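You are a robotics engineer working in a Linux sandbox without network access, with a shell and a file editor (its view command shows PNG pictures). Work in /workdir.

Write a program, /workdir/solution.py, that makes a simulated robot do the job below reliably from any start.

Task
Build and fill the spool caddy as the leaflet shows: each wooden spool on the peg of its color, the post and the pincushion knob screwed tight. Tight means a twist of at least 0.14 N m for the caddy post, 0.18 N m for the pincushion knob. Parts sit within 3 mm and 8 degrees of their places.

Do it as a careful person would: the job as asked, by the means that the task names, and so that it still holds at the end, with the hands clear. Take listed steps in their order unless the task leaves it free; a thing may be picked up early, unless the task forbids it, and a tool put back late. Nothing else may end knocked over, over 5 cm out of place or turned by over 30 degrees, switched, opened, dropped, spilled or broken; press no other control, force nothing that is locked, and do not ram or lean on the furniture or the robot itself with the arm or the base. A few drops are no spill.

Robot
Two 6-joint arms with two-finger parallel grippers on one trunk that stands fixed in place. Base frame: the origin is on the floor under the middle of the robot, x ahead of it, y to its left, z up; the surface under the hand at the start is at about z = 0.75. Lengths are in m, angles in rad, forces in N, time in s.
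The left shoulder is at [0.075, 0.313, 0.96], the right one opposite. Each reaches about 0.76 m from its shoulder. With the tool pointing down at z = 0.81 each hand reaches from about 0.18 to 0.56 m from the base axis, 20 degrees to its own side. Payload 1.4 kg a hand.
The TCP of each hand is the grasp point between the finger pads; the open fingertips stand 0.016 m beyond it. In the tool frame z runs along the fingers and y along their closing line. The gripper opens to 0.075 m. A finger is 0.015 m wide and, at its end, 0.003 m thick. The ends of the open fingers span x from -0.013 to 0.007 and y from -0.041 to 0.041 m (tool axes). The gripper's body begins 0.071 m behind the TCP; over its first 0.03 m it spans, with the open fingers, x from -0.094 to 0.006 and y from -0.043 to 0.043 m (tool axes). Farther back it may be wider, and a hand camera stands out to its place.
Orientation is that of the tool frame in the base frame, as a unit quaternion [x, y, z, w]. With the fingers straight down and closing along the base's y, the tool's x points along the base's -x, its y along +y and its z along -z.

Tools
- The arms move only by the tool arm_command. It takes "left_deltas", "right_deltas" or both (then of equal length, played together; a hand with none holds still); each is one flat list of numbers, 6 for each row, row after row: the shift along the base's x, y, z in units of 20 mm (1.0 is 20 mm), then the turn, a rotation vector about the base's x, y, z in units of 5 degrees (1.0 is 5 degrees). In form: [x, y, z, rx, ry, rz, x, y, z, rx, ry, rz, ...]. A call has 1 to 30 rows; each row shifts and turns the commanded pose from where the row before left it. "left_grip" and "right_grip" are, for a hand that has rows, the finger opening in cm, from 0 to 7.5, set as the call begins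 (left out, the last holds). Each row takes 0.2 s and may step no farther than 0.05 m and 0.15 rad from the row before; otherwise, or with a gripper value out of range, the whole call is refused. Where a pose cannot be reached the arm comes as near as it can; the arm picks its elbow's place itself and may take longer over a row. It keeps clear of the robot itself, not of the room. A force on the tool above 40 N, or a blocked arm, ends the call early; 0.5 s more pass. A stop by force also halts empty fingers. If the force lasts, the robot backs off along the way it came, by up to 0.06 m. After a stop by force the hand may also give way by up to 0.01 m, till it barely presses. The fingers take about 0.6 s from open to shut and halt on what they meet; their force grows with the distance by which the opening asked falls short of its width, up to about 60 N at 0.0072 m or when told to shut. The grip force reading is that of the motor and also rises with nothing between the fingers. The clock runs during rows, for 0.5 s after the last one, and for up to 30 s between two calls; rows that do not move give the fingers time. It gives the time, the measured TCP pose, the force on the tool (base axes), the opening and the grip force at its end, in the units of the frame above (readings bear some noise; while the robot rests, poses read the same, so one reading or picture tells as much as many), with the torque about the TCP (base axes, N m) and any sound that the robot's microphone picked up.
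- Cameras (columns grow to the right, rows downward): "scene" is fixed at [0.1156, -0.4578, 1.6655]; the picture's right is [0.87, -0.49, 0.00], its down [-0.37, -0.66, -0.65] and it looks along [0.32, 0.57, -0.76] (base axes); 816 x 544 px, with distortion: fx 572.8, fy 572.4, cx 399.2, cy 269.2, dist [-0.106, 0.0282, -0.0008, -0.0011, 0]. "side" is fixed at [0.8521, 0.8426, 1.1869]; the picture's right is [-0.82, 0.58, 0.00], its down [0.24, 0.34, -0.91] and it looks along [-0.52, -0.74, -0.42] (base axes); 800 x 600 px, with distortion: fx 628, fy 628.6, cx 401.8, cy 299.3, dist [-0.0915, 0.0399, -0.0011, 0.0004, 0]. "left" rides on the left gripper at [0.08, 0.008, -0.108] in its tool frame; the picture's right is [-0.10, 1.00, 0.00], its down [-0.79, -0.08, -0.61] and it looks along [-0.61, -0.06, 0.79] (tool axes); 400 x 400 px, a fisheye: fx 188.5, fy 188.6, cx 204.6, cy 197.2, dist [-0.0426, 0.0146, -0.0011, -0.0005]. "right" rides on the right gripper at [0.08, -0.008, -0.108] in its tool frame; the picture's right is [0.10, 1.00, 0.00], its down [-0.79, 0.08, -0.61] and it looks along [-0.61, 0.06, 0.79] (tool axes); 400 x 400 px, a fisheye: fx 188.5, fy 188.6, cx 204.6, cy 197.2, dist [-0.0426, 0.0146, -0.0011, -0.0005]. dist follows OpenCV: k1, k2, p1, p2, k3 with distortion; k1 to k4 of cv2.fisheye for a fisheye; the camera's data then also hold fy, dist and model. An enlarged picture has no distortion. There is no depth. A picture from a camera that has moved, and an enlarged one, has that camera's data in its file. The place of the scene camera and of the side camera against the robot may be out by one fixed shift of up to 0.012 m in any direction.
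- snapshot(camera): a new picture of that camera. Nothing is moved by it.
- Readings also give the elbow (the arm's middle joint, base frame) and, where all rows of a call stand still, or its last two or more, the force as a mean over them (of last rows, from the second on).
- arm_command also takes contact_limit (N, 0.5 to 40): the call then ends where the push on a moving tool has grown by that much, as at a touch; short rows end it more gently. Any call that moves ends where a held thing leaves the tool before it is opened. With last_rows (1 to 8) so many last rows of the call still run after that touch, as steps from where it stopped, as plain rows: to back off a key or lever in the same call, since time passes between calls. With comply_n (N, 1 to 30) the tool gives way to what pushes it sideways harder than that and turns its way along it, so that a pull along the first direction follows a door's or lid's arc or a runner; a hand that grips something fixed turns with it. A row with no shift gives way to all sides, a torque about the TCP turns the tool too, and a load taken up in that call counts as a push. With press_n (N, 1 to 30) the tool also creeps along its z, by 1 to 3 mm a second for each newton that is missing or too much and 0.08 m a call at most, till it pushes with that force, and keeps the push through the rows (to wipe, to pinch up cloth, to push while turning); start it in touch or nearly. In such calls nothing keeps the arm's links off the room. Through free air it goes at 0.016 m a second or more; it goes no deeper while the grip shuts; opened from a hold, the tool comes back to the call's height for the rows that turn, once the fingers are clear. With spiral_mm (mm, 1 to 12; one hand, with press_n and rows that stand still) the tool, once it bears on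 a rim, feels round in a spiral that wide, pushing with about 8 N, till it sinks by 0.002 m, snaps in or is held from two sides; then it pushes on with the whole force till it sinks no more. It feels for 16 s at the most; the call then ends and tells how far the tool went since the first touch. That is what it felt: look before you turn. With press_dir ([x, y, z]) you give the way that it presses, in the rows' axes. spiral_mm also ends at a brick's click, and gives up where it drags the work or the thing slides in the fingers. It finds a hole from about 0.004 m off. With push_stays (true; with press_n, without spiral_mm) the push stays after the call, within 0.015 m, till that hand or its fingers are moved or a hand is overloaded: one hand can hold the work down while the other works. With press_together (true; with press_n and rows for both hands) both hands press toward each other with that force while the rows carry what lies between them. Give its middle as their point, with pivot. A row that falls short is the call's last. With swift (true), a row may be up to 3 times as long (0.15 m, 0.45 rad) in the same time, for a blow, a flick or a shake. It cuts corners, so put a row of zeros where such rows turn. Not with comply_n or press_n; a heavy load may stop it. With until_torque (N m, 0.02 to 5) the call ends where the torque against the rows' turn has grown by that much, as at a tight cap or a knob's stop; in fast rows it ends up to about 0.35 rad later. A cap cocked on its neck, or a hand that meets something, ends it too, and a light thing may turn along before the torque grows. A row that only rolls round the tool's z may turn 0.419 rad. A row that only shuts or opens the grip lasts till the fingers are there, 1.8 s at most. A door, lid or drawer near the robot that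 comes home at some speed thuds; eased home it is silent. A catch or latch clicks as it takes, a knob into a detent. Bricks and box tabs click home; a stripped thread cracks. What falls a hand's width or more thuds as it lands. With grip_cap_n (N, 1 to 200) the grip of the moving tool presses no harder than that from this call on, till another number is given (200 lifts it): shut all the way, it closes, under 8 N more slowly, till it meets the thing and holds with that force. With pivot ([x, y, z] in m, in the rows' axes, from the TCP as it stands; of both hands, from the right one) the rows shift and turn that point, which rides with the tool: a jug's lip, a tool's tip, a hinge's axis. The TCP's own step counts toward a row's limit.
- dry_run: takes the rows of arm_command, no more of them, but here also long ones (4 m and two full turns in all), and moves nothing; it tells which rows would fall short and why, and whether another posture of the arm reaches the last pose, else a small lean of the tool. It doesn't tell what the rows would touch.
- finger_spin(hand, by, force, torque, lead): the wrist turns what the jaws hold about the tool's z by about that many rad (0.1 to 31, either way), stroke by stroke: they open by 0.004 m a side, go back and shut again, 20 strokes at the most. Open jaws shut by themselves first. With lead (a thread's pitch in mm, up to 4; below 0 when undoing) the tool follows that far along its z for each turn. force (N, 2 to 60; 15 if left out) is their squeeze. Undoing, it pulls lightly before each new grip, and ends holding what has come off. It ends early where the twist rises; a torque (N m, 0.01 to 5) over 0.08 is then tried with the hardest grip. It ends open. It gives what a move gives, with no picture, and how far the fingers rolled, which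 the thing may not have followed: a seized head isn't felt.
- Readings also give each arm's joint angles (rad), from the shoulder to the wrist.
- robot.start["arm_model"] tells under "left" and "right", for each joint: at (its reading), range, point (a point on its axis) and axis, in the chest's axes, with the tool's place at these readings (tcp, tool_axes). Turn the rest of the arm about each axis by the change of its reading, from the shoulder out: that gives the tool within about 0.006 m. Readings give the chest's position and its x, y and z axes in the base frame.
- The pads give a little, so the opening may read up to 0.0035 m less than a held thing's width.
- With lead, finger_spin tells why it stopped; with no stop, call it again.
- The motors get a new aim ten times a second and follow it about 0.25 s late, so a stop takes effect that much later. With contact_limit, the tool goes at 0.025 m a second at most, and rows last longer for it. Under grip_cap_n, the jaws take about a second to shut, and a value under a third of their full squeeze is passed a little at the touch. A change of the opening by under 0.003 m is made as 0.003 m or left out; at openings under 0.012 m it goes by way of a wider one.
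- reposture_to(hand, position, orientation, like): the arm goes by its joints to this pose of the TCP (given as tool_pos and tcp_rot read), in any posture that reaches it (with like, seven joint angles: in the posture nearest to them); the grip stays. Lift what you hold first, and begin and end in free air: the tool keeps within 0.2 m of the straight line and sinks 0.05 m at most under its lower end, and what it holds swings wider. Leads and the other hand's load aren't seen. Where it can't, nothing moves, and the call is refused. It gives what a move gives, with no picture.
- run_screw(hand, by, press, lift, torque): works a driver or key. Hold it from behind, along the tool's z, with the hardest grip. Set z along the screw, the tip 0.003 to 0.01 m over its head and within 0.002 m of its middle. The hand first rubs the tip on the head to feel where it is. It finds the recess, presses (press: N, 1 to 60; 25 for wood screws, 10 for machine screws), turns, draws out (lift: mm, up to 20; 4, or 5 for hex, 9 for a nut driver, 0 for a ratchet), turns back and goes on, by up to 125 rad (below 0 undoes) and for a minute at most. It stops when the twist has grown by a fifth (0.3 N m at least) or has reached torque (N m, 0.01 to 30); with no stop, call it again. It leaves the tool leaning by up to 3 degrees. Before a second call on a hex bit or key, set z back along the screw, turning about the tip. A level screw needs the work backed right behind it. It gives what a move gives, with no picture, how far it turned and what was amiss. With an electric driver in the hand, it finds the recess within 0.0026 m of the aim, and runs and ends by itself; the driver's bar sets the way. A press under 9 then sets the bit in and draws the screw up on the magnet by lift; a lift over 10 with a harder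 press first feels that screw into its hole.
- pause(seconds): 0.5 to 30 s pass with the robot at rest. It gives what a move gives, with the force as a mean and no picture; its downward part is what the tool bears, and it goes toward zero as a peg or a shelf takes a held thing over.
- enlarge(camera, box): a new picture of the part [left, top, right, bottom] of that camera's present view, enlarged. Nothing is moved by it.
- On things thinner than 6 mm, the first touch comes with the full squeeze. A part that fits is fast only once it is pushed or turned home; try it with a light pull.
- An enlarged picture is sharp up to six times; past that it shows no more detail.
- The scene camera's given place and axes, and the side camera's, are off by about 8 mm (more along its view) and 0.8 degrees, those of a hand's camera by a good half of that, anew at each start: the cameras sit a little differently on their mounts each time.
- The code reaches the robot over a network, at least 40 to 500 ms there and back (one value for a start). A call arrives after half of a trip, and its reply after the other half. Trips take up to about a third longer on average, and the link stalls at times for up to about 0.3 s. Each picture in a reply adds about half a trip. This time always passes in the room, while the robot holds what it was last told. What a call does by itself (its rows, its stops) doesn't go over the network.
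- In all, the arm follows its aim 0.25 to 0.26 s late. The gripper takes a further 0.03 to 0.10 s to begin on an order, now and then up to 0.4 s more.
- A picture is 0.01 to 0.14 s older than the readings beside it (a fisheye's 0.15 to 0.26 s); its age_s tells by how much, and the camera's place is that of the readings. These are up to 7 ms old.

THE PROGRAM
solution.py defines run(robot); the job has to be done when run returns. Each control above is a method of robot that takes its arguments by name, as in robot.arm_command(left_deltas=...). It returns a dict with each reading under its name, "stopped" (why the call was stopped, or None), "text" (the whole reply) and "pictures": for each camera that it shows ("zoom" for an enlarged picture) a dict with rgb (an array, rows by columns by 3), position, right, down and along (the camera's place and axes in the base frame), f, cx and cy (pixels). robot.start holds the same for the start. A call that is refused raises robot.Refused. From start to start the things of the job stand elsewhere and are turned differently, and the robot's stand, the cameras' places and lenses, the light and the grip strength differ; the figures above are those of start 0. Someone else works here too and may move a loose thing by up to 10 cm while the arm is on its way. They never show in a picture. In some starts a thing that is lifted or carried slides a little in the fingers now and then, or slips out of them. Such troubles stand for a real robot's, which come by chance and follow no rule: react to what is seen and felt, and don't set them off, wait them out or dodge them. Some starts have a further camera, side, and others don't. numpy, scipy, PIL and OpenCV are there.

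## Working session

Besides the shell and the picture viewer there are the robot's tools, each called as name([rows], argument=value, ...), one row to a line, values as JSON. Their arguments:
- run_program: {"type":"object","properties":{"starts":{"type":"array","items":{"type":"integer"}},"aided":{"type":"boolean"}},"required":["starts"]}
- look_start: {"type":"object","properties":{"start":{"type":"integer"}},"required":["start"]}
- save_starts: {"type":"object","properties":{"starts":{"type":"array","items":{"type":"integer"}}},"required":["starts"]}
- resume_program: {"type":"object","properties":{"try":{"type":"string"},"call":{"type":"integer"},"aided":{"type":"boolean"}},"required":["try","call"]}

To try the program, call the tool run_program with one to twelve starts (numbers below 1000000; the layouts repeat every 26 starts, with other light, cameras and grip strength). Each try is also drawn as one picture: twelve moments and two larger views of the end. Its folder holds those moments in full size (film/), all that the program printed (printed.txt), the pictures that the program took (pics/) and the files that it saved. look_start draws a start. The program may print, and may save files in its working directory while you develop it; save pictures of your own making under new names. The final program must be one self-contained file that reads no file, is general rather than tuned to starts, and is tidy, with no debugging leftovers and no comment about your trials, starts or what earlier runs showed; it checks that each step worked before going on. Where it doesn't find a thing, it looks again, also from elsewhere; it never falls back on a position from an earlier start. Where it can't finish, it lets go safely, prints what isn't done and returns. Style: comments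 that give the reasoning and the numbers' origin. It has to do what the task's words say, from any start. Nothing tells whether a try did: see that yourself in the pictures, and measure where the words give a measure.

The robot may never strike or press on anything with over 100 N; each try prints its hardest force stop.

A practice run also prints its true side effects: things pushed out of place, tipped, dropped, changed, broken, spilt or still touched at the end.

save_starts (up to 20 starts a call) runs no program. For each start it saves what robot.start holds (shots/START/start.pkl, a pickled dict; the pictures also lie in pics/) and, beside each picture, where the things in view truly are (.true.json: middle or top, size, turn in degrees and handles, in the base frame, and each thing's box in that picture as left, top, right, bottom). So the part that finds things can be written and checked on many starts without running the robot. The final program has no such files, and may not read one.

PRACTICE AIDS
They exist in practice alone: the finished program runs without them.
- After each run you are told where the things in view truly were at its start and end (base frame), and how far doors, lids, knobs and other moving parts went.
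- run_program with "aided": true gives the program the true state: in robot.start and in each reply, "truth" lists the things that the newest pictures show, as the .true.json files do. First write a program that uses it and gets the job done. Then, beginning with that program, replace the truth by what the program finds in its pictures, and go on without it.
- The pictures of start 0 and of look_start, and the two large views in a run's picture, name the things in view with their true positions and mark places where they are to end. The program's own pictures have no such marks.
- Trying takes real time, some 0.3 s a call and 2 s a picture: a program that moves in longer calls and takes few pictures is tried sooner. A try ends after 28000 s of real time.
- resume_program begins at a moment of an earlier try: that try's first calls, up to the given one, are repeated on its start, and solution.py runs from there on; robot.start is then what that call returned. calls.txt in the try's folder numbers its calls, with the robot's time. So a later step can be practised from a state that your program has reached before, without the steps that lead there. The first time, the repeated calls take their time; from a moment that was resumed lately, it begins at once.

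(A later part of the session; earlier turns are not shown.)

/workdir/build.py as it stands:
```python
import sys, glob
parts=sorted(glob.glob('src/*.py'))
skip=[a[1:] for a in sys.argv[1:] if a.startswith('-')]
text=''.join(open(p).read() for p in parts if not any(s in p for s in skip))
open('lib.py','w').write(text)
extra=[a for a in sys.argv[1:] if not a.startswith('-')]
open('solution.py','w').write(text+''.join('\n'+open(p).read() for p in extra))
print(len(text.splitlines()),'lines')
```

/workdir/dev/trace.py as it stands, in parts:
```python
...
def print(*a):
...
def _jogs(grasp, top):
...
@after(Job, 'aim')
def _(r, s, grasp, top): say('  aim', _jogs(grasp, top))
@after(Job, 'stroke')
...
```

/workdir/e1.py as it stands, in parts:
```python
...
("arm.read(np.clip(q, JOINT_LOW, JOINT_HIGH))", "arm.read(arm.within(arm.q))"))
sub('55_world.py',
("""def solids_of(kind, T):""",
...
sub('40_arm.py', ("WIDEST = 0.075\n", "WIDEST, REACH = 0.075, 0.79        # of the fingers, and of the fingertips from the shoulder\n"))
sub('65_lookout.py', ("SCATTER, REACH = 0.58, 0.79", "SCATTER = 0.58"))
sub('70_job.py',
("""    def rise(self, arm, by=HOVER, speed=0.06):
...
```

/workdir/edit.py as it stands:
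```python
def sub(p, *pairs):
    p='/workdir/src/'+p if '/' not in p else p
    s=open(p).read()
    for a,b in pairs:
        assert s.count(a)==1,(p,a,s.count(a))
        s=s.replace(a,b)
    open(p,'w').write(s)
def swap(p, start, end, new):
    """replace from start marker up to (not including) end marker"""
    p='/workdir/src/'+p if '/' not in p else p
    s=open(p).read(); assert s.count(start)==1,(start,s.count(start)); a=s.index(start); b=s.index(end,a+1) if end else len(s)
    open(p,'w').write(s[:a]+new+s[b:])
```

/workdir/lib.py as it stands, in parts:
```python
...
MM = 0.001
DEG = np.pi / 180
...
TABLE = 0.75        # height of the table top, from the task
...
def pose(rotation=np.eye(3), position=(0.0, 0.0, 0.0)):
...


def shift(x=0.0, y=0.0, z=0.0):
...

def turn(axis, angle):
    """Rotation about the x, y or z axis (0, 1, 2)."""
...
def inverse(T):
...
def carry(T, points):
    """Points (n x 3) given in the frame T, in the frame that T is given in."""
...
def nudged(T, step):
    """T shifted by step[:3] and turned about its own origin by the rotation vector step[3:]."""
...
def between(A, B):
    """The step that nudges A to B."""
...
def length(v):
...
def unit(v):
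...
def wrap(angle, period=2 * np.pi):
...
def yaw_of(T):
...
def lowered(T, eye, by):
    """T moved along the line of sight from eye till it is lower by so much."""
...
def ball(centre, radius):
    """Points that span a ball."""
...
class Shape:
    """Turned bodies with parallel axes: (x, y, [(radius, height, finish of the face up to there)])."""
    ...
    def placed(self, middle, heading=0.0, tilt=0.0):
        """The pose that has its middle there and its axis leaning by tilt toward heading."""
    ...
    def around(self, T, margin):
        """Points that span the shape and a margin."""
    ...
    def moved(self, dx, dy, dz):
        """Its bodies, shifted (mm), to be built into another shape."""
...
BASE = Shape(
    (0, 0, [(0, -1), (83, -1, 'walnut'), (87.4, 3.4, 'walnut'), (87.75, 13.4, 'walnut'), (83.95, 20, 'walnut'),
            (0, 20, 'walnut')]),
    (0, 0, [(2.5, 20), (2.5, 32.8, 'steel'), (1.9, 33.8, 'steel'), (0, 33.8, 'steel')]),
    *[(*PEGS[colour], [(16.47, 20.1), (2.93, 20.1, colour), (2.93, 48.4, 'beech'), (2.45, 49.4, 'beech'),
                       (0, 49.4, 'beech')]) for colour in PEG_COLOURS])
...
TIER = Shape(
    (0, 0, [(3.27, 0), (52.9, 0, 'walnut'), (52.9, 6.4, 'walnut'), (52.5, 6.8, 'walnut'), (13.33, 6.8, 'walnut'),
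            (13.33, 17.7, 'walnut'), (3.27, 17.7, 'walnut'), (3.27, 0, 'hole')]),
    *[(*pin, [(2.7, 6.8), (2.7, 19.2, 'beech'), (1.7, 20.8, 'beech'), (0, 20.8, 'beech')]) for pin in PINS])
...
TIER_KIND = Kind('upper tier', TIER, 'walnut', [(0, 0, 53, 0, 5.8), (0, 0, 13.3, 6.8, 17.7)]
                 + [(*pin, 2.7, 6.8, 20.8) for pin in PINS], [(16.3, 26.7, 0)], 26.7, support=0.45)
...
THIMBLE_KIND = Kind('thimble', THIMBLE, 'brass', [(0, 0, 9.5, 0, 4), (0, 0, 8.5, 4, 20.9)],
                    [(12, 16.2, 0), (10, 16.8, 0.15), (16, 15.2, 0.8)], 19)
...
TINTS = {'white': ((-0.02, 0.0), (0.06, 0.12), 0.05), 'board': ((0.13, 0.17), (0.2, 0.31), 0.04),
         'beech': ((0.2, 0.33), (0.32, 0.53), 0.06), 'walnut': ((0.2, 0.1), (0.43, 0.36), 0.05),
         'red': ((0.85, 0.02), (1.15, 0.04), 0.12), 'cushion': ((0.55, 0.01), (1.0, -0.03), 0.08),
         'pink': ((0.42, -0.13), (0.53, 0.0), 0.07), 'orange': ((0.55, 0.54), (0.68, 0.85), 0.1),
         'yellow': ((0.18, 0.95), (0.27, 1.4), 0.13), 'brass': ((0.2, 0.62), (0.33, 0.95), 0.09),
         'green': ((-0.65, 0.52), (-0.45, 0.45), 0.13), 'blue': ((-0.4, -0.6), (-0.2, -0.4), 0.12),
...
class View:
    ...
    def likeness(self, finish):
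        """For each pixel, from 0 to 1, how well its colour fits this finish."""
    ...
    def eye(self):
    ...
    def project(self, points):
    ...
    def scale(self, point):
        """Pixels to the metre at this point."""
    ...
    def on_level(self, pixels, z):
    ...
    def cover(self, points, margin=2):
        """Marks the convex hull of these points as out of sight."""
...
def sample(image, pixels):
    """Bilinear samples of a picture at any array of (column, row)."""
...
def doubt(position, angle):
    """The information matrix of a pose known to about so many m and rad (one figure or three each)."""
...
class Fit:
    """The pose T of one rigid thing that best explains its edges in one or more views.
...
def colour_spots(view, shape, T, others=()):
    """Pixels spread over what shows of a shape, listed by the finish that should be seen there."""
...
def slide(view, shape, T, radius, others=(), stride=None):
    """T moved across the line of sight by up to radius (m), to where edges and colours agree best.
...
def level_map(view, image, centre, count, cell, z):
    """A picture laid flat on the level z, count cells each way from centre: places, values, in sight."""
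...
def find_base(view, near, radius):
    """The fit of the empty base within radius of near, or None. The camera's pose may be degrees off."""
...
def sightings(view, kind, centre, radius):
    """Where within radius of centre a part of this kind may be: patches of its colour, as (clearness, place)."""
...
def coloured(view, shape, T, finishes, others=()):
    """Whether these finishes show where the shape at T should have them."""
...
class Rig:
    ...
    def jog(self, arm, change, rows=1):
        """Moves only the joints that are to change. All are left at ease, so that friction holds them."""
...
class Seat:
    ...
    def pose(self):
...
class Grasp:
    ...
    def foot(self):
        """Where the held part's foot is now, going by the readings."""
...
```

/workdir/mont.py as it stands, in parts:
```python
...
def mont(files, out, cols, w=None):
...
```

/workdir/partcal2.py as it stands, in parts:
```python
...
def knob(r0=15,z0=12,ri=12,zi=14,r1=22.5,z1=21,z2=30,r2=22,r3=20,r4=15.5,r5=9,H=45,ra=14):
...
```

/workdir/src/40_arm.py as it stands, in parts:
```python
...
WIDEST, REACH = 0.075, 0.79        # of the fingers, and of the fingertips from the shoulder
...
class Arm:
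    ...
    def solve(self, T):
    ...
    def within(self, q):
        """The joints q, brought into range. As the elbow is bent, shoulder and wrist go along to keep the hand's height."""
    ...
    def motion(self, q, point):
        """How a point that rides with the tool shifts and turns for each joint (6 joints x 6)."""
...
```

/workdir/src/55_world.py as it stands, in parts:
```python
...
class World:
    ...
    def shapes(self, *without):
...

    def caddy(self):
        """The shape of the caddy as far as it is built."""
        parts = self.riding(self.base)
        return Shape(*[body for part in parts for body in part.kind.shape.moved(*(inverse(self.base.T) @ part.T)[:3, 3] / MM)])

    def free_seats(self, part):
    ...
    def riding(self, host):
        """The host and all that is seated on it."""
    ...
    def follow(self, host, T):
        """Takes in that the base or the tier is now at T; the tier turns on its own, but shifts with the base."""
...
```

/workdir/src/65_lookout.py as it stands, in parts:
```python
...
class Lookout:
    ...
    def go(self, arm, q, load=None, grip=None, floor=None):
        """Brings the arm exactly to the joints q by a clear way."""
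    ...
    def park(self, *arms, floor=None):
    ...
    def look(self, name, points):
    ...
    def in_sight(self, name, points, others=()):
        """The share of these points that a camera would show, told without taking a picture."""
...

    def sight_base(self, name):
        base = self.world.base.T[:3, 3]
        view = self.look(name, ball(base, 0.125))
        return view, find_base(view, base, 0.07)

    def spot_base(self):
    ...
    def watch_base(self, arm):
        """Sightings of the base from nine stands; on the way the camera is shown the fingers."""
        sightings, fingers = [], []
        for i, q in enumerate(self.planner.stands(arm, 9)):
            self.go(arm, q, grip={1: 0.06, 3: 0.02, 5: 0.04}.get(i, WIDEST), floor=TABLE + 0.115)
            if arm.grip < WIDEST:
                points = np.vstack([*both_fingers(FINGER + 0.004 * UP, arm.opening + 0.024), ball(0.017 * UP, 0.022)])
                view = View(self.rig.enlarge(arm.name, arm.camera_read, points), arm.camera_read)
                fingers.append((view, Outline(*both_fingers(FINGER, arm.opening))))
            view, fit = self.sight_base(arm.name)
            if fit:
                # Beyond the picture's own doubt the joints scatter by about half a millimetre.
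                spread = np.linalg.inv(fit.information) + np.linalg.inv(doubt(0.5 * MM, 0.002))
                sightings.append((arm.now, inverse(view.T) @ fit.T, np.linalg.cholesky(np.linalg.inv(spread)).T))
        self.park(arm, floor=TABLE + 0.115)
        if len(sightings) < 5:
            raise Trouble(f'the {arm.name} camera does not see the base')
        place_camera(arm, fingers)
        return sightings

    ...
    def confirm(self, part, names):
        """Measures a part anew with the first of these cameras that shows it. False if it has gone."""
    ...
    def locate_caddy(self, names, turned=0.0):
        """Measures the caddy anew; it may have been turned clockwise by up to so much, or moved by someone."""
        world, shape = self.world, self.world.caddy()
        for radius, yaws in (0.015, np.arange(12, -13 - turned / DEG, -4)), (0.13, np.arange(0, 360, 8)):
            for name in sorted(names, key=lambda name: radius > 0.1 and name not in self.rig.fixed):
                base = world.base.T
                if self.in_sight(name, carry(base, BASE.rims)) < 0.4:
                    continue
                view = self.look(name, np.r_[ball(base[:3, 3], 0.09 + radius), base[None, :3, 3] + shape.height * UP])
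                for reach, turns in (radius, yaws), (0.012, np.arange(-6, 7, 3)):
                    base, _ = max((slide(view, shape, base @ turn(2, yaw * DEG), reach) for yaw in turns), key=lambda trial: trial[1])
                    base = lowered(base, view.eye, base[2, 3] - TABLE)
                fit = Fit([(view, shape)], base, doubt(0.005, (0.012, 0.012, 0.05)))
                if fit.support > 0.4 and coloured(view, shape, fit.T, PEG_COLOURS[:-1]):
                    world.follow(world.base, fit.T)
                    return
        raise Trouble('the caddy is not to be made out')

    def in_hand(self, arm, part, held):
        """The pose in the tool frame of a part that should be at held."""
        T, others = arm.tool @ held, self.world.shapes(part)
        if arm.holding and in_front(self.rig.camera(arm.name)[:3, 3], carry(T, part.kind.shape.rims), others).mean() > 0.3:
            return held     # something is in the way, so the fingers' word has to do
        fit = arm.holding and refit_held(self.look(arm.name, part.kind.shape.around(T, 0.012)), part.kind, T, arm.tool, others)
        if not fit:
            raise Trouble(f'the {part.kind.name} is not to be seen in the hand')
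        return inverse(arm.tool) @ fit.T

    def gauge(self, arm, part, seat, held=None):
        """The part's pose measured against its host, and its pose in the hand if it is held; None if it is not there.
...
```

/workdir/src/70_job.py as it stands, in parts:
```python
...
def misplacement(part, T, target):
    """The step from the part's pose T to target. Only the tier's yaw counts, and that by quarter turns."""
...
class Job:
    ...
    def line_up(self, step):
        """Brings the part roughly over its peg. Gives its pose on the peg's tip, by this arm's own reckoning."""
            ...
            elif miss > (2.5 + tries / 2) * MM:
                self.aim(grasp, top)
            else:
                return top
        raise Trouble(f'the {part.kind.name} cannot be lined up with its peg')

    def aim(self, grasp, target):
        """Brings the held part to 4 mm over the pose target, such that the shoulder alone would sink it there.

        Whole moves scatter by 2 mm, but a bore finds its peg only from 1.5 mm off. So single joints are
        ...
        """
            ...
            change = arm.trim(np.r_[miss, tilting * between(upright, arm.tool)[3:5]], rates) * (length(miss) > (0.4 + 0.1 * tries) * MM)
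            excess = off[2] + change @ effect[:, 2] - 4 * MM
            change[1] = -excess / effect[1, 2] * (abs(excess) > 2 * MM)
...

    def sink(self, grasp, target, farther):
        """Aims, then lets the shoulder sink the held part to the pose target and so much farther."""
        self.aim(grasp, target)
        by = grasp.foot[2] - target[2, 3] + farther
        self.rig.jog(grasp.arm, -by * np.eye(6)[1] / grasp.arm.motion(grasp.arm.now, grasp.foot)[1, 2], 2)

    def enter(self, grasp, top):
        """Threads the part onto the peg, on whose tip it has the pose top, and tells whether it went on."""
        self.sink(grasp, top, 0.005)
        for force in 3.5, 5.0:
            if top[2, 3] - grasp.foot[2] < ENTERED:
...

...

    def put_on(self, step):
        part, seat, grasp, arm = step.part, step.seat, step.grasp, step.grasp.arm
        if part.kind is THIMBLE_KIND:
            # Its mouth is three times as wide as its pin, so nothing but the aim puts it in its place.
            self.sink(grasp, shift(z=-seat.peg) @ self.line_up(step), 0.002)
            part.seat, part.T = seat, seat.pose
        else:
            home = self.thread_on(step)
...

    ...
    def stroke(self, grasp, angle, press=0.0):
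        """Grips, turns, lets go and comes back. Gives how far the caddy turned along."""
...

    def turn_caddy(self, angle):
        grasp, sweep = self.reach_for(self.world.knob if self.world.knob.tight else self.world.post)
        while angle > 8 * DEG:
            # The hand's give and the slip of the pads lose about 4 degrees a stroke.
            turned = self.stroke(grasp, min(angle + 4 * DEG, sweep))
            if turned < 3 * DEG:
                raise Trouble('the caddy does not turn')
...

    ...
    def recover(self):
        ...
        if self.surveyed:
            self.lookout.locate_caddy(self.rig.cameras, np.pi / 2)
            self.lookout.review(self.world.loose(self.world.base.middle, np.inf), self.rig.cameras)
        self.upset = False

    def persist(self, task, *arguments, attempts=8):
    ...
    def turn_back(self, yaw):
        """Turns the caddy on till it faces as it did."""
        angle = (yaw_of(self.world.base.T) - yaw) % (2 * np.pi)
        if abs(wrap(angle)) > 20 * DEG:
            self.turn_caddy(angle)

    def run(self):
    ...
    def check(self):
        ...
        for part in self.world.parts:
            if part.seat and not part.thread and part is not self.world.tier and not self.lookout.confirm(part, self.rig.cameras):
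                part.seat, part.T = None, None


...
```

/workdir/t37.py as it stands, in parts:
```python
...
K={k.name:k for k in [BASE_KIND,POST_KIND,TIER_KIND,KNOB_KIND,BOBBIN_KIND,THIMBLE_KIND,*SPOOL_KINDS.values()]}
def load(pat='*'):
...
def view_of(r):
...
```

View /workdir/v/o.png

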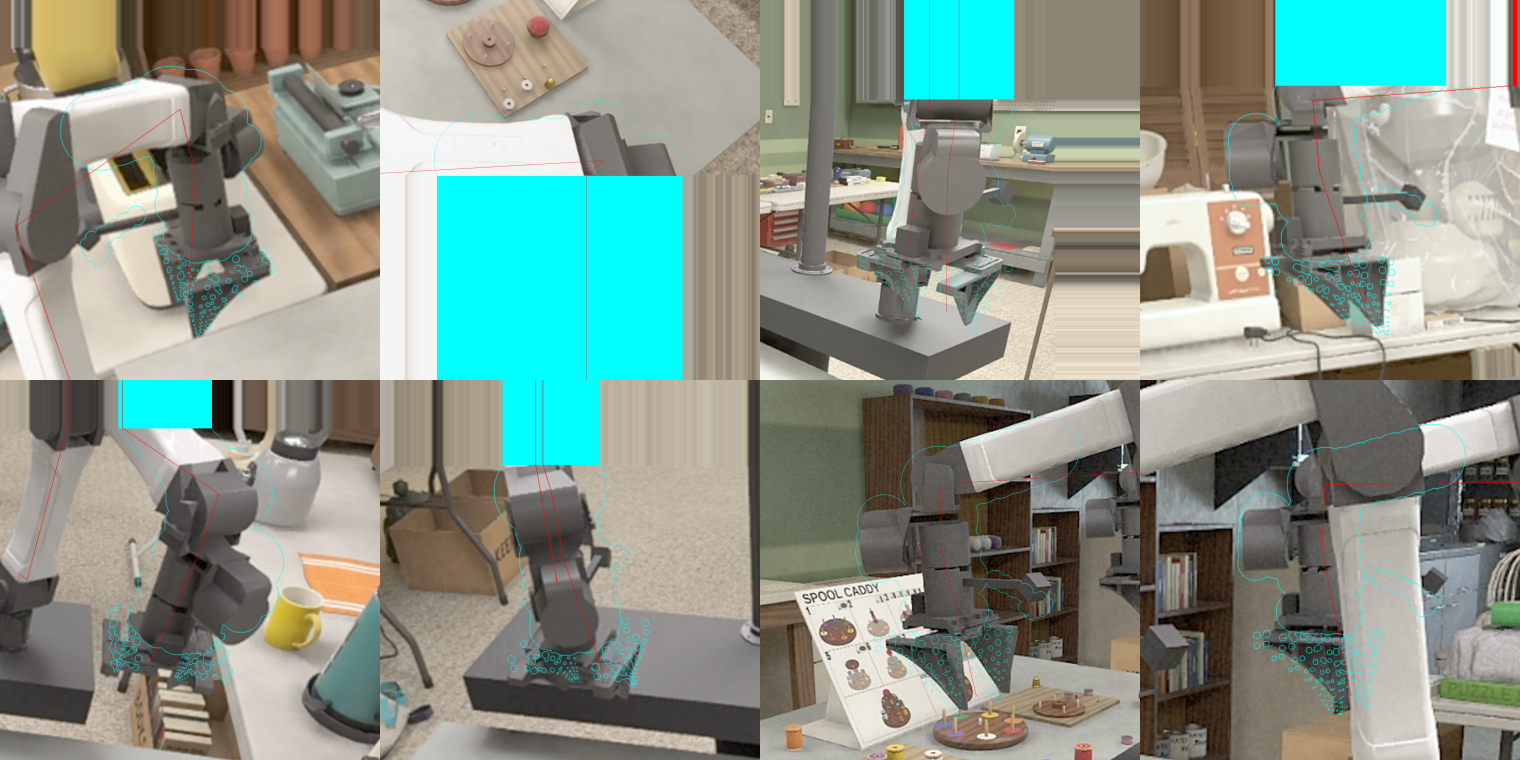

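```bash
cd /workdir && cat > e2.py <<'EOF'
from edit import *
sub('65_lookout.py',
("""    def sight_base(self, name):
        base = self.world.base.T[:3, 3]
        view = self.look(name, ball(base, 0.125))
        return view, find_base(view, base, 0.07)
""",
"""    def sight_base(self, name, radius=0.07):
        base = self.world.base.T[:3, 3]
        view = self.look(name, ball(base, BASE.radius + radius / 2))
        return view, find_base(view, base, radius)
"""),
("""        sightings, fingers = [], []
        for i, q in enumerate(self.planner.stands(arm, 9)):
            self.go(arm, q, grip={1: 0.06, 3: 0.02, 5: 0.04}.get(i, WIDEST), floor=TABLE + 0.115)
""",
"""        sightings, fingers = [], []
        stands = [q + arm.offset for q in self.planner.stands(arm, 9)]
        for i in range(14):
            if i >= len(stands):
                break
            self.go(arm, arm.within(stands[i] - arm.offset), grip={1: 0.06, 3: 0.02, 5: 0.04}.get(i, WIDEST), floor=TABLE + 0.115)
"""),
("""            view, fit = self.sight_base(arm.name)
            if fit:
                # Beyond the picture's own doubt the joints scatter by about half a millimetre.
                spread = np.linalg.inv(fit.information) + np.linalg.inv(doubt(0.5 * MM, 0.002))
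                sightings.append((arm.now, inverse(view.T) @ fit.T, np.linalg.cholesky(np.linalg.inv(spread)).T))
        self.park(arm, floor=TABLE + 0.115)
        if len(sightings) < 5:
""",
"""            view, fit = self.sight_base(arm.name, 0.07 if sightings else 0.14)
            if not fit:
                stands.append(stands[i])
                continue
            # Beyond the picture's own doubt the joints scatter by about half a millimetre.
            spread = np.linalg.inv(fit.information) + np.linalg.inv(doubt(0.5 * MM, 0.002))
            sightings.append((arm.now, inverse(view.T) @ fit.T, np.linalg.cholesky(np.linalg.inv(spread)).T))
            # The wrist's readings are degrees off. Taking that out at once keeps the base in the next pictures.
            arm.offset[3:] += np.linalg.solve(arm.motion(arm.now, view.eye)[3:, 3:].T, between(fit.T, self.world.base.T)[3:])
        self.park(arm, floor=TABLE + 0.115)
        if len(sightings) < 6:
"""),
("""    def in_hand(self, arm, part, held):""",
'''    def locate_tier(self):
        """Measures how the tier is turned on the post, by its pins and what sits on them."""
        world, tier = self.world, self.world.tier
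        shape, others = world.built(tier), world.shapes(*world.riding(tier))
        for name in self.rig.cameras:
            if self.in_sight(name, carry(tier.T, TIER.rims)) > 0.8:
                view = self.look(name, shape.around(tier.T, 0.015))
                T, _ = max((slide(view, shape, tier.T @ turn(2, yaw * DEG), 0.008, others) for yaw in range(-44, 45, 4)), key=lambda trial: trial[1])
                fit = Fit([(view, shape)], T, doubt(0.005, (0.012, 0.012, 0.05)), others)
                if fit.support > TIER_KIND.support and coloured(view, shape, fit.T, ['beech', 'pink', 'brass'], others):
                    return world.follow(tier, tier.T @ turn(2, yaw_of(fit.T) - yaw_of(tier.T)))

    def still_seated(self, part):
        """Whether a seated part is still there. From afar its edges may be too faint, so its colour has to do."""
        shape, others, missed = part.kind.shape, self.world.shapes(part), False
        for name in self.rig.cameras:
            if self.in_sight(name, carry(part.T, shape.rims), others) > 0.6:
                view = self.look(name, shape.around(part.T, 0.025))
                T, _ = slide(view, shape, part.T, 0.006, others)
                if coloured(view, shape, T, [part.kind.colour], others):
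                    return True
                missed |= len(colour_spots(view, shape, T, others).get(part.kind.colour, ())) > 20
        return not missed

    def in_hand(self, arm, part, held):'''),
("world, shape = self.world, self.world.caddy()", "world, shape = self.world, self.world.built(self.world.base)"),
)
sub('55_world.py',
('''    def caddy(self):
        """The shape of the caddy as far as it is built."""
        parts = self.riding(self.base)
        return Shape(*[body for part in parts for body in part.kind.shape.moved(*(inverse(self.base.T) @ part.T)[:3, 3] / MM)])
''',
'''    def built(self, host):
        """The shape of the base or the tier with all that is seated on it."""
        return Shape(*[body for part in self.riding(host) for body in part.kind.shape.moved(*(inverse(host.T) @ part.T)[:3, 3] / MM)])
'''))
EOF
PYTHONPATH=. python3 e2.py; sed -n 1,12p rp.py; cat rp.py | tail -30
```

```text
# offline replay of a run with its own solution.py (or the present one): from rp import *; S,R=start('018_start4')
import sys,glob,types,builtins,numpy as np,cv2
from replay import *
from mont import mont
def start(run,own=True,until=None):
    path='runs/'+run
    S=types.ModuleType('S'); sys.modules['S']=S
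    exec(compile(open(path+'/solution.py' if own else 'solution.py').read(),'solution.py','exec'),S.__dict__)
    return S,Replay(path,until)
def go(S,R,quiet=True):
    if quiet: S.say=lambda *a:None
    try: S.run(R)
# offline replay of a run with its own solution.py (or the present one): from rp import *; S,R=start('018_start4')
import sys,glob,types,builtins,numpy as np,cv2
from replay import *
from mont import mont
def start(run,own=True,until=None):
    path='runs/'+run
    S=types.ModuleType('S'); sys.modules['S']=S
    exec(compile(open(path+'/solution.py' if own else 'solution.py').read(),'solution.py','exec'),S.__dict__)
    return S,Replay(path,until)
def go(S,R,quiet=True):
    if quiet: S.say=lambda *a:None
    try: S.run(R)
    except Ended as e: print(e)
    return S._N.get('job')
def resume(run,state,own=True,until=None):
    """S, R, job at a saved state"""
    import re
    S,R=start(run,own,until)
    R.n=1+int(re.search(r'STATE %s after call (\d+)'%state,open('runs/%s/say.txt'%run).read()).group(1))
    for name,k,r in R.log[:R.n]:
        for t in r.get('truth',[]): R.truth[t['name'] + (str(t['centre']) if 'bobbin' in t['name'] else '')]=t
    S._REPLAY[:]=[R]
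    return S,R,S.load_state(R,'runs/%s/state_%s.pkl'%(run,state))
```

```bash
cd /workdir && cat > e3.py <<'EOF'
from edit import *
sub('65_lookout.py',
("""        for i in range(14):
            if i >= len(stands):
                break
            self.go(arm, arm.within(stands[i] - arm.offset), grip""",
"""        for i, q in enumerate(islice(stands, 14)):
            self.go(arm, arm.within(q - arm.offset), grip"""),
("                stands.append(stands[i])\n", "                stands.append(q)        # to be tried again at the end\n"))
sub('70_job.py',
('''    def aim(self, grasp, target):
        """Brings the held part to 4 mm over the pose target, such that the shoulder alone would sink it there.
''',
'''    def aim(self, grasp, target, above=4 * MM):
        """Brings the held part so far above the pose target, such that the shoulder alone would sink it there.
'''),
("excess = off[2] + change @ effect[:, 2] - 4 * MM", "excess = off[2] + change @ effect[:, 2] - above"),
('''        """Aims, then lets the shoulder sink the held part to the pose target and so much farther."""
        self.aim(grasp, target)
        by = grasp.foot[2] - target[2, 3] + farther
        self.rig.jog(grasp.arm, -by * np.eye(6)[1] / grasp.arm.motion(grasp.arm.now, grasp.foot)[1, 2], 2)
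''',
'''        """Lets the shoulder sink the held part to the pose target and so much farther."""
        by = grasp.foot[2] - target[2, 3] + farther
        self.rig.jog(grasp.arm, -by * np.eye(6)[1] / grasp.arm.motion(grasp.arm.now, grasp.foot)[1, 2], 1 + round(by / 0.007))
'''),
("""        self.sink(grasp, top, 0.005)
""", """        self.aim(grasp, top)
        self.sink(grasp, top, 0.005)
"""),
('''    def put_on(self, step):
        part, seat, grasp, arm = step.part, step.seat, step.grasp, step.grasp.arm
        if part.kind is THIMBLE_KIND:
            # Its mouth is three times as wide as its pin, so nothing but the aim puts it in its place.
            self.sink(grasp, shift(z=-seat.peg) @ self.line_up(step), 0.002)
            part.seat, part.T = seat, seat.pose
''',
'''    def set_over(self, step):
        """Sets the thimble over its pin. Its mouth is three times as wide, so nothing but the aim puts it in its place."""
        part, seat, grasp, arm = step.part, step.seat, step.grasp, step.grasp.arm
        target = shift(z=-seat.peg) @ self.line_up(step)
        for tries in range(4):
            self.aim(grasp, target, seat.peg + 4 * MM)
            self.sink(grasp, target, MM)
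            T, held = self.lookout.gauge(arm, part, seat, grasp.held)
            if T is None or length((seat.pose - T)[:2, 3]) < (1.2 + 0.2 * tries) * MM:
                break
            grasp.held, target = held, nudged(arm.tool @ held, misplacement(part, T, seat.pose))

    def put_on(self, step):
        part, seat, grasp, arm = step.part, step.seat, step.grasp, step.grasp.arm
        if part.kind is THIMBLE_KIND:
            self.set_over(step)
            part.seat, part.T = seat, seat.pose
'''),
("""    def turn_caddy(self, angle):
""", """    def turn_caddy(self, angle, press=0.0):
"""),
("""            turned = self.stroke(grasp, min(angle + 4 * DEG, sweep))
""", """            turned, press = self.stroke(grasp, min(angle + 4 * DEG, sweep), press), 0.0
"""),
('''        """Turns the caddy on till it faces as it did."""
        angle = (yaw_of(self.world.base.T) - yaw) % (2 * np.pi)
        if abs(wrap(angle)) > 20 * DEG:
            self.turn_caddy(angle)
''',
'''        """Turns the caddy on till it faces as it did. The first stroke is pressed, which proves both threads once more."""
        self.turn_caddy((yaw_of(self.world.base.T) - yaw - 15 * DEG) % (2 * np.pi) + 15 * DEG, self.world.knob.press)
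'''),
("""            self.lookout.locate_caddy(self.rig.cameras, np.pi / 2)
""", """            self.lookout.locate_caddy(self.rig.cameras, np.pi / 2)
            if self.world.tier.seat:
                self.lookout.locate_tier()
"""),
("not self.lookout.confirm(part, self.rig.cameras):\n                part.seat, part.T = None, None", "not self.lookout.still_seated(part):\n                part.seat, part.T = None, None"),
)
sub('dev/trace.py' if 0 else './dev/trace.py', ("def _(r, s, grasp, top): say('  aim', _jogs(grasp, top))", "def _(r, s, grasp, top, above=0): say('  aim', _jogs(grasp, top))"))
EOF
sed -i "s#'./dev/trace.py'#'/workdir/dev/trace.py'#" e3.py; PYTHONPATH=. python3 e3.py && python3 build.py && sed -n '/def turn_caddy/,/self.rise/p' src/70_job.py
```

```text
2352 lines
    def turn_caddy(self, angle, press=0.0):
        grasp, sweep = self.reach_for(self.world.knob if self.world.knob.tight else self.world.post)
        while angle > 8 * DEG:
            # The hand's give and the slip of the pads lose about 4 degrees a stroke.
            turned, press = self.stroke(grasp, min(angle + 4 * DEG, sweep), press), 0.0
            if turned < 3 * DEG:
                raise Trouble('the caddy does not turn')
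            angle -= turned
        self.rise(grasp.arm)
```

```bash
cd /workdir && sed -i 's/1 + round(by \/ 0.007))/1 + round(abs(by) \/ 0.007))/' src/70_job.py && python3 build.py && cat > t55.py <<'EOF'
from t37 import *
import collections
W=K['white spool']
def views(wide=None):
    for f in sorted(glob.glob('wh/*.pkl')):
        for r in pickle.load(open(f,'rb')):
            if wide is None or (r['wide']>0.25)==wide: yield r
if __name__=='__main__':
    rows=[]
    for r in views():
        v=view_of(r); T=W.shape.placed(r['middle'])
        if r['tilt']>5: continue
        T,ag=slide(v,W.shape,T,0.008); fit=Fit([(v,W.shape)],T,doubt(0.006,0.1))
        if fit.support<0.5: rows.append((r['run'],r['n'],r['cam'],r['wide'],fit.support,*[np.nan]*9)); continue
        sp=colour_spots(v,W.shape,fit.T)
        if 'white' not in sp or 'beech' not in sp: continue
        w=np.median(sample(v.tint,sp['white']),0); b=np.median(sample(v.tint,sp['beech']),0)
        ring=v.project(fit.T[:3,3]+0.06*np.c_[np.cos(np.arange(24)*.26),np.sin(np.arange(24)*.26),np.zeros(24)])
        g=np.median(sample(v.tint,ring),0)
        rows.append((r['run'],r['n'],r['cam'],r['wide'],fit.support,*w,*b,*g,np.median(sample(v.smooth.min(2),sp['white'])),np.median(sample(v.smooth.min(2),ring)),sample(v.likeness('white'),sp['white']).mean()))
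    pickle.dump(rows,open('wh_rows.pkl','wb'))
    g=collections.defaultdict(list)
    for r in rows: g[r[0][4:],r[2]].append(r[4:])
    for k,v in g.items():
        v=np.array(v); print(k[0],k[1],len(v),'fail',np.isnan(v[:,1]).sum(),np.nanmedian(v,0))
EOF
ls wh; OMP_NUM_THREADS=1 python3 t55.py 2>&1 | grep -v Warn
```

```text
2352 lines
024_start0.pkl
024_start1.pkl
024_start11.pkl
024_start12.pkl
024_start13.pkl
024_start15.pkl
024_start2.pkl
024_start3.pkl
024_start4.pkl
024_start5.pkl
024_start7.pkl
024_start8.pkl
026_start0.pkl
026_start11.pkl
026_start13.pkl
026_start15.pkl
026_start4.pkl
026_start5.pkl
026_start7.pkl
026_start8.pkl
027_start0.pkl
027_start1.pkl
027_start10.pkl
027_start11.pkl
027_start12.pkl
027_start13.pkl
027_start14.pkl
027_start2.pkl
027_start4.pkl
027_start6.pkl
027_start7.pkl
027_start9.pkl
029_start0.pkl
029_start10.pkl
029_start14.pkl
029_start15.pkl
029_start3.pkl
029_start38.pkl
029_start39.pkl
029_start4.pkl
029_start5.pkl
029_start7.pkl
029_start8.pkl
029_start9.pkl
  v=np.array(v); print(k[0],k[1],len(v),'fail',np.isnan(v[:,1]).sum(),np.nanmedian(v,0))
start0 scene 14 fail 0 [  0.79   0.07   0.11   0.21   0.34   0.16   0.24 157.46 113.03   0.76]
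start0 left 19 fail 0 [  0.85   0.07   0.1    0.23   0.38   0.16   0.28 146.18  89.87   0.82]
start0 right 13 fail 0 [  0.81   0.08   0.12   0.18   0.27   0.16   0.26 136.24 102.31   0.67]
start0 side 5 fail 0 [  0.78   0.05   0.14   0.23   0.41  -0.     0.11 129.97 134.46   0.82]
start1 scene 4 fail 0 [ 0.79  0.14  0.17  0.25  0.35  0.19  0.26 95.57 94.07  0.37]
start1 left 7 fail 0 [  0.73   0.11   0.13   0.21   0.27   0.22   0.31 139.42  81.73   0.53]
start1 right 4 fail 0 [  0.79   0.1    0.13   0.21   0.29   0.17   0.25 142.44 107.93   0.56]
start11 scene 9 fail 0 [  0.74   0.06   0.11   0.16   0.24   0.1    0.15  98.83 112.48   0.73]
start11 left 13 fail 0 [  0.85   0.06   0.09   0.22   0.36   0.17   0.28 144.75  83.94   0.89]
start11 right 8 fail 0 [  0.77   0.06   0.11   0.2    0.33   0.15   0.26 131.86  84.75   0.76]
start11 side 2 fail 0 [  0.77   0.05   0.1    0.21   0.35   0.04   0.28 139.87  89.45   0.93]
start12 scene 4 fail 0 [  0.8    0.02   0.06   0.19   0.34   0.11   0.23 165.29 107.18   0.91]
start12 left 17 fail 0 [  0.82   0.08   0.11   0.21   0.31   0.18   0.28 137.95  79.46   0.77]
start12 side 3 fail 0 [  0.81   0.11   0.13   0.27   0.39   0.22   0.3  119.13  80.81   0.56]
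start12 right 12 fail 3 [  0.59   0.07   0.12   0.09   0.14   0.16   0.26 144.95  95.02   0.81]
start13 scene 6 fail 0 [  0.83   0.08   0.14   0.19   0.34   0.14   0.23 123.66 123.07   0.7 ]
start13 right 6 fail 0 [  0.86   0.07   0.1    0.19   0.28   0.16   0.24 133.33  98.66   0.79]
start13 left 6 fail 0 [  0.83   0.06   0.12   0.25   0.41   0.17   0.27 142.23  98.66   0.83]
start15 scene 11 fail 0 [  0.83   0.08   0.11   0.22   0.35   0.19   0.31 141.67  88.18   0.84]
start15 right 8 fail 0 [  0.78   0.07   0.1    0.2    0.29   0.12   0.13 109.85  86.73   0.76]
start15 left 8 fail 0 [  0.77   0.06   0.11   0.24   0.4    0.15   0.29 145.99 108.98   0.91]
start2 scene 4 fail 0 [  0.81   0.1    0.18   0.23   0.39   0.09   0.27 109.95 106.53   0.49]
start2 left 9 fail 0 [  0.76   0.01   0.11   0.11   0.43   0.04   0.3  224.06 144.35   0.76]
start2 right 5 fail 0 [  0.84   0.08   0.15   0.24   0.39   0.1    0.18 138.72 102.95   0.6 ]
start3 scene 6 fail 0 [  0.73   0.1    0.13   0.22   0.3    0.14   0.18  89.12 100.51   0.61]
start3 left 8 fail 0 [  0.76   0.03   0.08   0.22   0.37   0.15   0.24 142.5   86.95   0.95]
start3 side 1 fail 0 [  0.85   0.05   0.11   0.23   0.41   0.17   0.27 106.31  51.97   0.94]
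start4 scene 13 fail 0 [  0.84   0.07   0.13   0.2    0.32   0.1    0.18  93.81 105.51   0.77]
start4 left 9 fail 0 [  0.79   0.01   0.05   0.19   0.36   0.12   0.23 131.14  67.24   0.97]
start4 right 11 fail 6 [  0.44   0.07   0.11   0.22   0.33   0.16   0.24 126.64  84.68   0.8 ]
start4 side 4 fail 2 [  0.6    0.04   0.07   0.23   0.36   0.15   0.24 145.77  93.18   0.88]
start5 scene 6 fail 0 [  0.73   0.07   0.12   0.23   0.37   0.15   0.27 127.62  98.66   0.65]
start5 left 14 fail 0 [  0.73   0.05   0.08   0.21   0.35   0.16   0.27 179.59 104.72   0.91]
start5 right 9 fail 4 [  0.59   0.06   0.09   0.16   0.23   0.14   0.25 175.79 121.21   0.8 ]
start5 side 2 fail 0 [  0.7    0.05   0.09   0.2    0.32   0.14   0.26 136.89  94.18   0.94]
start7 scene 8 fail 0 [  0.69   0.11   0.17   0.24   0.32   0.14   0.18 111.22 110.22   0.45]
start7 left 21 fail 0 [  0.77  -0.01   0.05   0.15   0.32   0.08   0.23 190.6  105.18   0.92]
start7 right 8 fail 0 [  0.87   0.07   0.11   0.2    0.23   0.16   0.15 140.25  92.08   0.59]
start7 side 4 fail 4 [0.23  nan  nan  nan  nan  nan  nan  nan  nan  nan]
start8 scene 9 fail 0 [  0.74   0.12   0.15   0.22   0.3    0.14   0.17  78.95 100.9    0.42]
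start8 left 15 fail 0 [  0.81   0.06   0.1    0.24   0.39   0.17   0.29 127.21  68.87   0.91]
start8 side 4 fail 0 [  0.82   0.05   0.09   0.23   0.38   0.16   0.26 112.61  71.81   0.78]
start8 right 5 fail 0 [  0.83   0.05   0.11   0.2    0.34   0.14   0.24 126.79  84.37   0.79]
start10 scene 4 fail 0 [  0.74   0.14   0.13   0.28   0.34   0.22   0.25 117.98  90.13   0.27]
start10 left 12 fail 0 [  0.78   0.03   0.07   0.2    0.37   0.14   0.25 134.49  79.24   0.95]
start10 right 4 fail 0 [  0.65   0.08   0.11   0.19   0.28   0.15   0.24 112.98  86.46   0.72]
start10 side 2 fail 0 [  0.69   0.09   0.14   0.28   0.44   0.2    0.31 101.16  66.93   0.58]
start14 scene 4 fail 0 [  0.68   0.     0.01   0.16   0.24   0.1    0.15 132.22  92.23   0.92]
start14 left 11 fail 0 [  0.69   0.01   0.04   0.14   0.22   0.11   0.2  146.24  96.03   0.96]
start14 right 13 fail 4 [  0.74   0.07   0.1    0.18   0.25   0.13   0.17 110.03 108.37   0.8 ]
start14 side 4 fail 0 [  0.76   0.07   0.09   0.24   0.34   0.14   0.19 106.34  96.16   0.66]
start6 scene 3 fail 0 [  0.79   0.09   0.14   0.19   0.26   0.11   0.15  85.99 112.07   0.59]
start6 left 5 fail 0 [  0.76   0.04   0.06   0.21   0.31   0.13   0.23 160.77  89.85   0.88]
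start6 right 2 fail 0 [  0.72   0.06   0.07   0.18   0.23   0.16   0.23 143.92  94.55   0.72]
start9 scene 6 fail 1 [ 0.61  0.12  0.13  0.23  0.34  0.16  0.18 81.22 89.07  0.38]
start9 left 8 fail 0 [  0.77   0.03   0.03   0.16   0.23   0.13   0.2  131.81  79.13   0.88]
start9 right 5 fail 0 [  0.71   0.07   0.07   0.19   0.23   0.17   0.21 105.69  78.91   0.57]
start38 scene 2 fail 0 [  0.8    0.05   0.1    0.2    0.33   0.14   0.21 148.5  104.24   0.89]
start38 left 6 fail 0 [  0.71   0.     0.08   0.14   0.27   0.09   0.23 170.43 121.61   0.88]
start38 right 2 fail 0 [  0.64   0.05   0.11   0.12   0.2    0.14   0.25 172.85 112.99   0.9 ]
start38 side 2 fail 0 [  0.84   0.04   0.09   0.2    0.33   0.13   0.24 160.4  109.35   0.85]
start39 scene 3 fail 1 [  0.83   0.06   0.11   0.2    0.33   0.17   0.3  164.55  92.12   0.88]
start39 left 6 fail 0 [  0.78   0.06   0.09   0.23   0.36   0.16   0.24 164.61 106.61   0.81]
start39 right 2 fail 0 [  0.84   0.06   0.1    0.17   0.25   0.13   0.24 150.12 109.44   0.8 ]
```

```bash
cd /workdir && cat > t56.py <<'EOF'
from t55 import *
from mont import mont
ims=[]; rs=list(views(True)); print(len(rs))
seen=set()
for r in rs:
    k=(r['run'][4:],r['cam'])
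    if k in seen: continue
    seen.add(k)
    v=view_of(r); u=v.project(r['middle']); h=int(0.06*v.scale(r['middle']))
    im=cv2.resize(cv2.getRectSubPix(v.rgb[...,::-1].copy(),(2*h,2*h),tuple(u.tolist())),(150,150),interpolation=cv2.INTER_CUBIC)
    cv2.putText(im,'%s %s %d'%(r['run'][9:],r['cam'],h),(2,12),0,0.4,(0,0,255),1); ims.append(im)
print(len(ims)); mont(ims,'v/o.png',10,150)
EOF
python3 t56.py
```

```text
314
61
```

View /workdir/v/o.png

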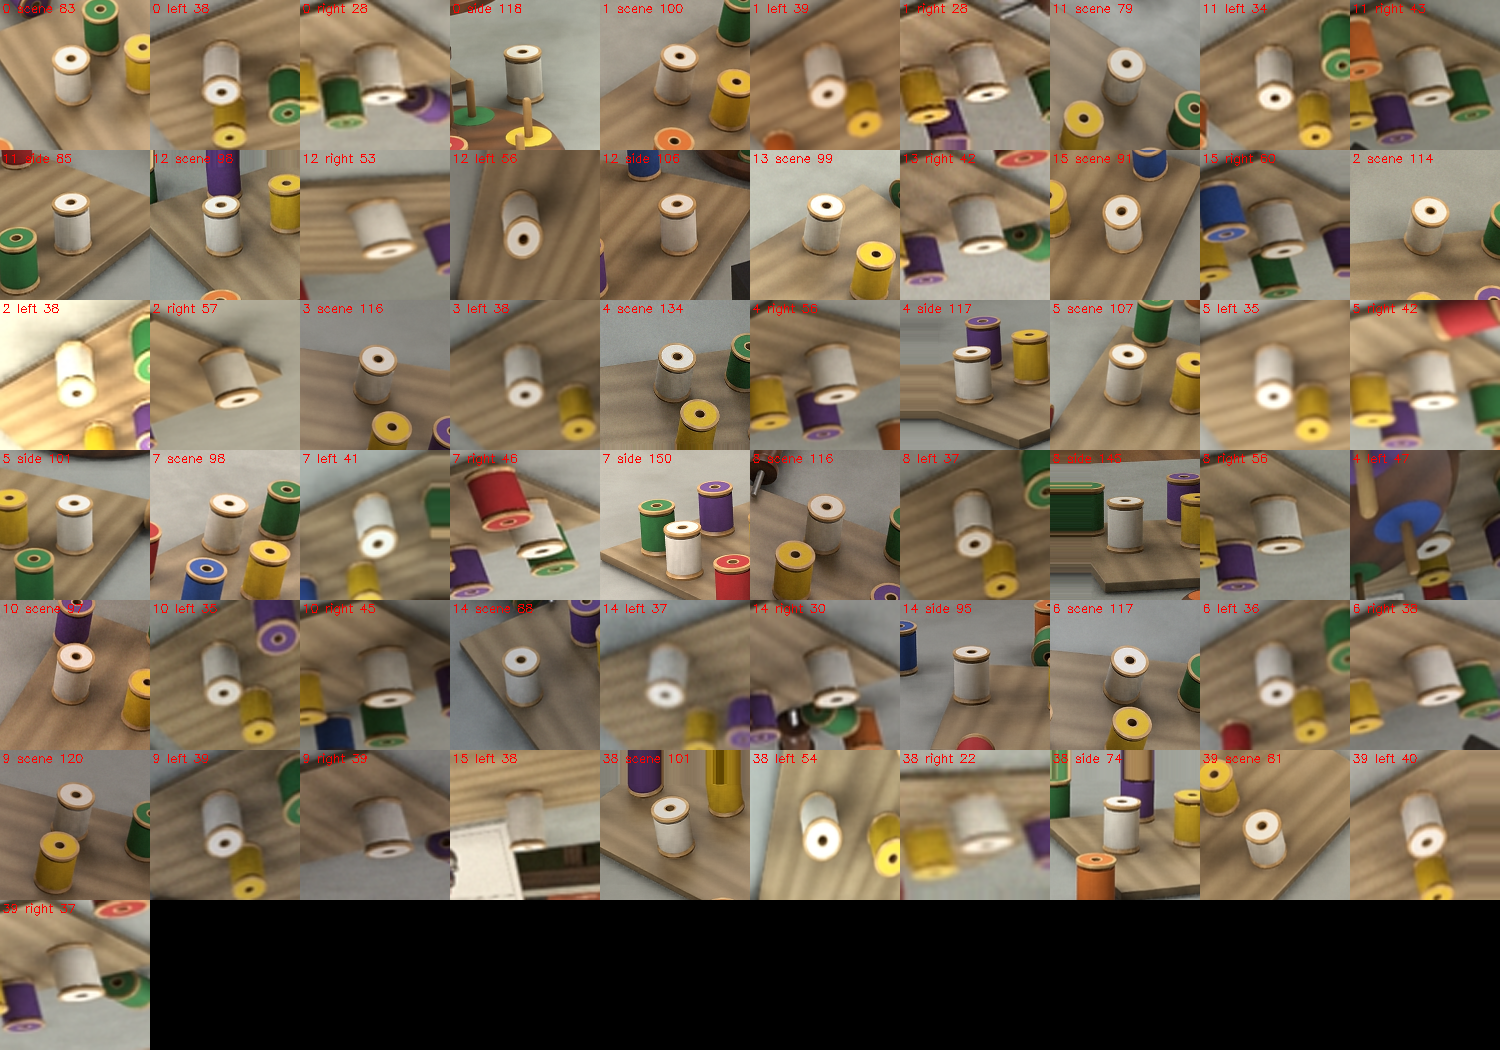

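```bash
cd /workdir && cat > t57.py <<'EOF'
from t55 import *
import lib
def peaks(places,m,thr,n=6,sep=0.05):
    out=[]; m=m.copy()
    while len(out)<n and m.max()>thr:
        out.append((m.max(),places.reshape(-1,3)[m.argmax()])); m[length(places-out[-1][1])<sep]=0
    return out
def cur(v,c,half,coef=0.7):
    likeness=v.likeness('white'); pale=v.rgb.min(2)
    around=cv2.medianBlur(pale,2*min(int(0.04*v.scale(c)),60)+1)
    likeness=likeness*np.float32(np.clip((pale/(around+1.0)-1.08)/0.12,0,1))
    cell=1.5*MM; places,l,_=level_map(v,likeness,c,int(half/cell),cell,c[2]+0.018); size=0.6*W.shape.radius/cell
    return peaks(places,cv2.GaussianBlur(l,(0,0),size)-coef*cv2.GaussianBlur(l,(0,0),2.5*size),0.05)
def ring(v,c,half):
    cell=1.5*MM; places,L,shown=level_map(v,np.log(v.smooth.min(2)+12),c,int(half/cell),cell,c[2]+0.045)
    L=cv2.GaussianBlur(L,(0,0),0.8)
    def circ(r): return np.array([np.roll(L,(round(r*np.cos(a)),round(r*np.sin(a))),(0,1)) for a in np.arange(8)*np.pi/4])
    label=circ(5.7); lo=np.sort(label,0)[1]
    m=np.minimum(lo-L,lo-np.sort(circ(11),0)[5])*cv2.erode(np.float32(shown),np.ones((15,15)))
    return [(s,lowered(pose(position=p),v.eye,0.027)[:3,3]) for s,p in peaks(places,m,0.02)]
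def bench(fs):
    res=collections.defaultdict(list); seen=collections.Counter()
    for r in views(True):
        k=(r['run'],r['cam']); seen[k]+=1
        if seen[k]>2 or r['wide']>0.9: continue
        v=view_of(r); c=v.on_level(v.size/2,TABLE); c=r['middle']*[1,1,0]+[0,0,TABLE]+np.clip((c-r['middle'])*[1,1,0],-0.14,0.14)
        v.cover(carry(r['base'],BASE.rims))
        for name,f in fs.items():
            v.maps.clear(); o=f(v,c,0.18); d=[length(np.cross(r['middle']-v.eye,unit(p-v.eye))) for s,p in o]
            rank=next((i for i,x in enumerate(d) if x<0.016),9)
            res[name].append((r['run'],r['n'],r['cam'],r['tilt'],rank,o[rank][0] if rank<9 else 0,max([s for i,(s,p) in enumerate(o) if i!=rank],default=0),d[rank] if rank<9 else np.nan))
    for name,rows in res.items():
        for cam in ('scene','side','left','right'):
            a=np.array([x[4:] for x in rows if x[2]==cam],float)
            print(name,cam,len(a),'first',(a[:,0]==0).sum(),'top3',(a[:,0]<3).sum(),'top6',(a[:,0]<9).sum(),'true',np.percentile(a[:,1],[10,50]),'false',np.percentile(a[:,2],[50,90]),'d',np.nanpercentile(a[:,3],[50,95])*1000)
    return res
def wide(f):
    def g(v,c,half):
        old=TINTS['white']; TINTS['white']=((-0.02,0.0),(0.11,0.14),0.05); o=f(v,c,half); TINTS['white']=old; return o
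    return g
if __name__=='__main__':
    res=bench(dict(cur=cur,wide=wide(cur),wide1=wide(lambda v,c,h:cur(v,c,h,1.0)),ring=ring))
    pickle.dump(dict(res),open('wh_res.pkl','wb'))
EOF
OMP_NUM_THREADS=1 python3 t57.py
```

```text
cur scene 87 first 31 top3 50 top6 60 true [0.  0.4] false [0.49 0.57] d [10.84 15.46]
cur side 28 first 3 top3 16 top6 16 true [0.   0.46] false [0.52 0.58] d [ 6.14 12.11]
cur left 69 first 43 top3 63 top6 66 true [0.38 0.54] false [0.52 0.61] d [ 8.09 11.74]
cur right 78 first 20 top3 60 top6 75 true [0.41 0.52] false [0.58 0.62] d [ 8.79 11.77]
wide scene 87 first 36 top3 52 top6 57 true [0.   0.41] false [0.48 0.55] d [10.89 15.48]
wide side 28 first 7 top3 18 top6 18 true [0.   0.47] false [0.55 0.58] d [ 6.97 11.78]
wide left 69 first 50 top3 66 top6 68 true [0.46 0.56] false [0.49 0.59] d [ 8.37 12.76]
wide right 78 first 30 top3 66 top6 75 true [0.44 0.52] false [0.55 0.6 ] d [ 8.79 11.76]
wide1 scene 87 first 36 top3 50 top6 55 true [0.   0.36] false [0.39 0.45] d [10.84 15.49]
wide1 side 28 first 6 top3 18 top6 18 true [0.   0.39] false [0.45 0.49] d [11.47 13.85]
wide1 left 69 first 52 top3 67 top6 68 true [0.38 0.47] false [0.39 0.47] d [ 8.94 13.33]
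wide1 right 78 first 32 top3 68 top6 75 true [0.36 0.42] false [0.45 0.49] d [ 9.03 12.98]
ring scene 87 first 67 top3 67 top6 67 true [0.   0.42] false [0.03 0.85] d [13.57 15.48]
ring side 28 first 4 top3 4 top6 4 true [0. 0.] false [0.4 0.8] d [6.13 7.55]
ring left 69 first 53 top3 53 top6 53 true [0.   0.67] false [0.04 0.7 ] d [14.29 15.46]
ring right 78 first 0 top3 0 top6 0 true [0. 0.] false [0.34 0.6 ] d [nan nan]
numpy/lib/_nanfunctions_impl.py:1406: RuntimeWarning: All-NaN slice encountered
  return _nanquantile_unchecked(
```

```bash
cd /workdir && sed -i 's/lowered(pose(position=p),v.eye,0.027)\[:3,3\]/p-0.02*UP/' t57.py && cat > t58.py <<'EOF'
from t57 import *
def both(v,c,h):
    o=ring(v,c,h)[:2]; o=[(s+1,p) for s,p in o if s>0.1]; return o+wide(lambda v,c,h:cur(v,c,h,1.0))(v,c,h)
res=bench(dict(ring=ring,both=both))
for x in res['both']:
    if x[4]>2: print(x)
EOF
OMP_NUM_THREADS=1 python3 t58.py 2>&1 | grep -v -i warn
```

```text
ring scene 87 first 86 top3 87 top6 87 true [0.32 0.51] false [0.03 0.21] d [1.69 4.82]
ring side 28 first 22 top3 22 top6 22 true [0.  0.4] false [0.05 0.91] d [2.28 4.16]
ring left 69 first 68 top3 69 top6 69 true [0.5 0.7] false [0.04 0.08] d [2.42 4.8 ]
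ring right 78 first 71 top3 72 top6 72 true [0.11 0.34] false [0.03 0.12] d [3.96 7.57]
both scene 87 first 86 top3 87 top6 87 true [1.32 1.51] false [0.43 1.21] d [1.69 4.82]
both side 28 first 21 top3 26 top6 26 true [0.39 1.4 ] false [0.47 1.91] d [ 2.73 11.92]
both left 69 first 67 top3 69 top6 69 true [1.5 1.7] false [0.48 0.51] d [2.42 5.35]
both right 78 first 72 top3 74 top6 75 true [0.92 1.34] false [0.47 1.12] d [4.01 9.01]
('024_start4', 421, 'right', 0, 9, 0, np.float32(0.4165764), nan)
('026_start4', 150, 'right', 0, 4, np.float32(0.22867642), np.float32(1.2011595), np.float64(0.006879606705421798))
('026_start4', 169, 'right', 0, 9, 0, np.float32(1.9359841), nan)
('026_start4', 194, 'side', 0, 9, 0, np.float32(1.2215643), nan)
('026_start4', 196, 'side', 0, 9, 0, np.float32(1.1803737), nan)
('027_start9', 432, 'right', 0, 9, 0, np.float32(0.35779428), nan)
```

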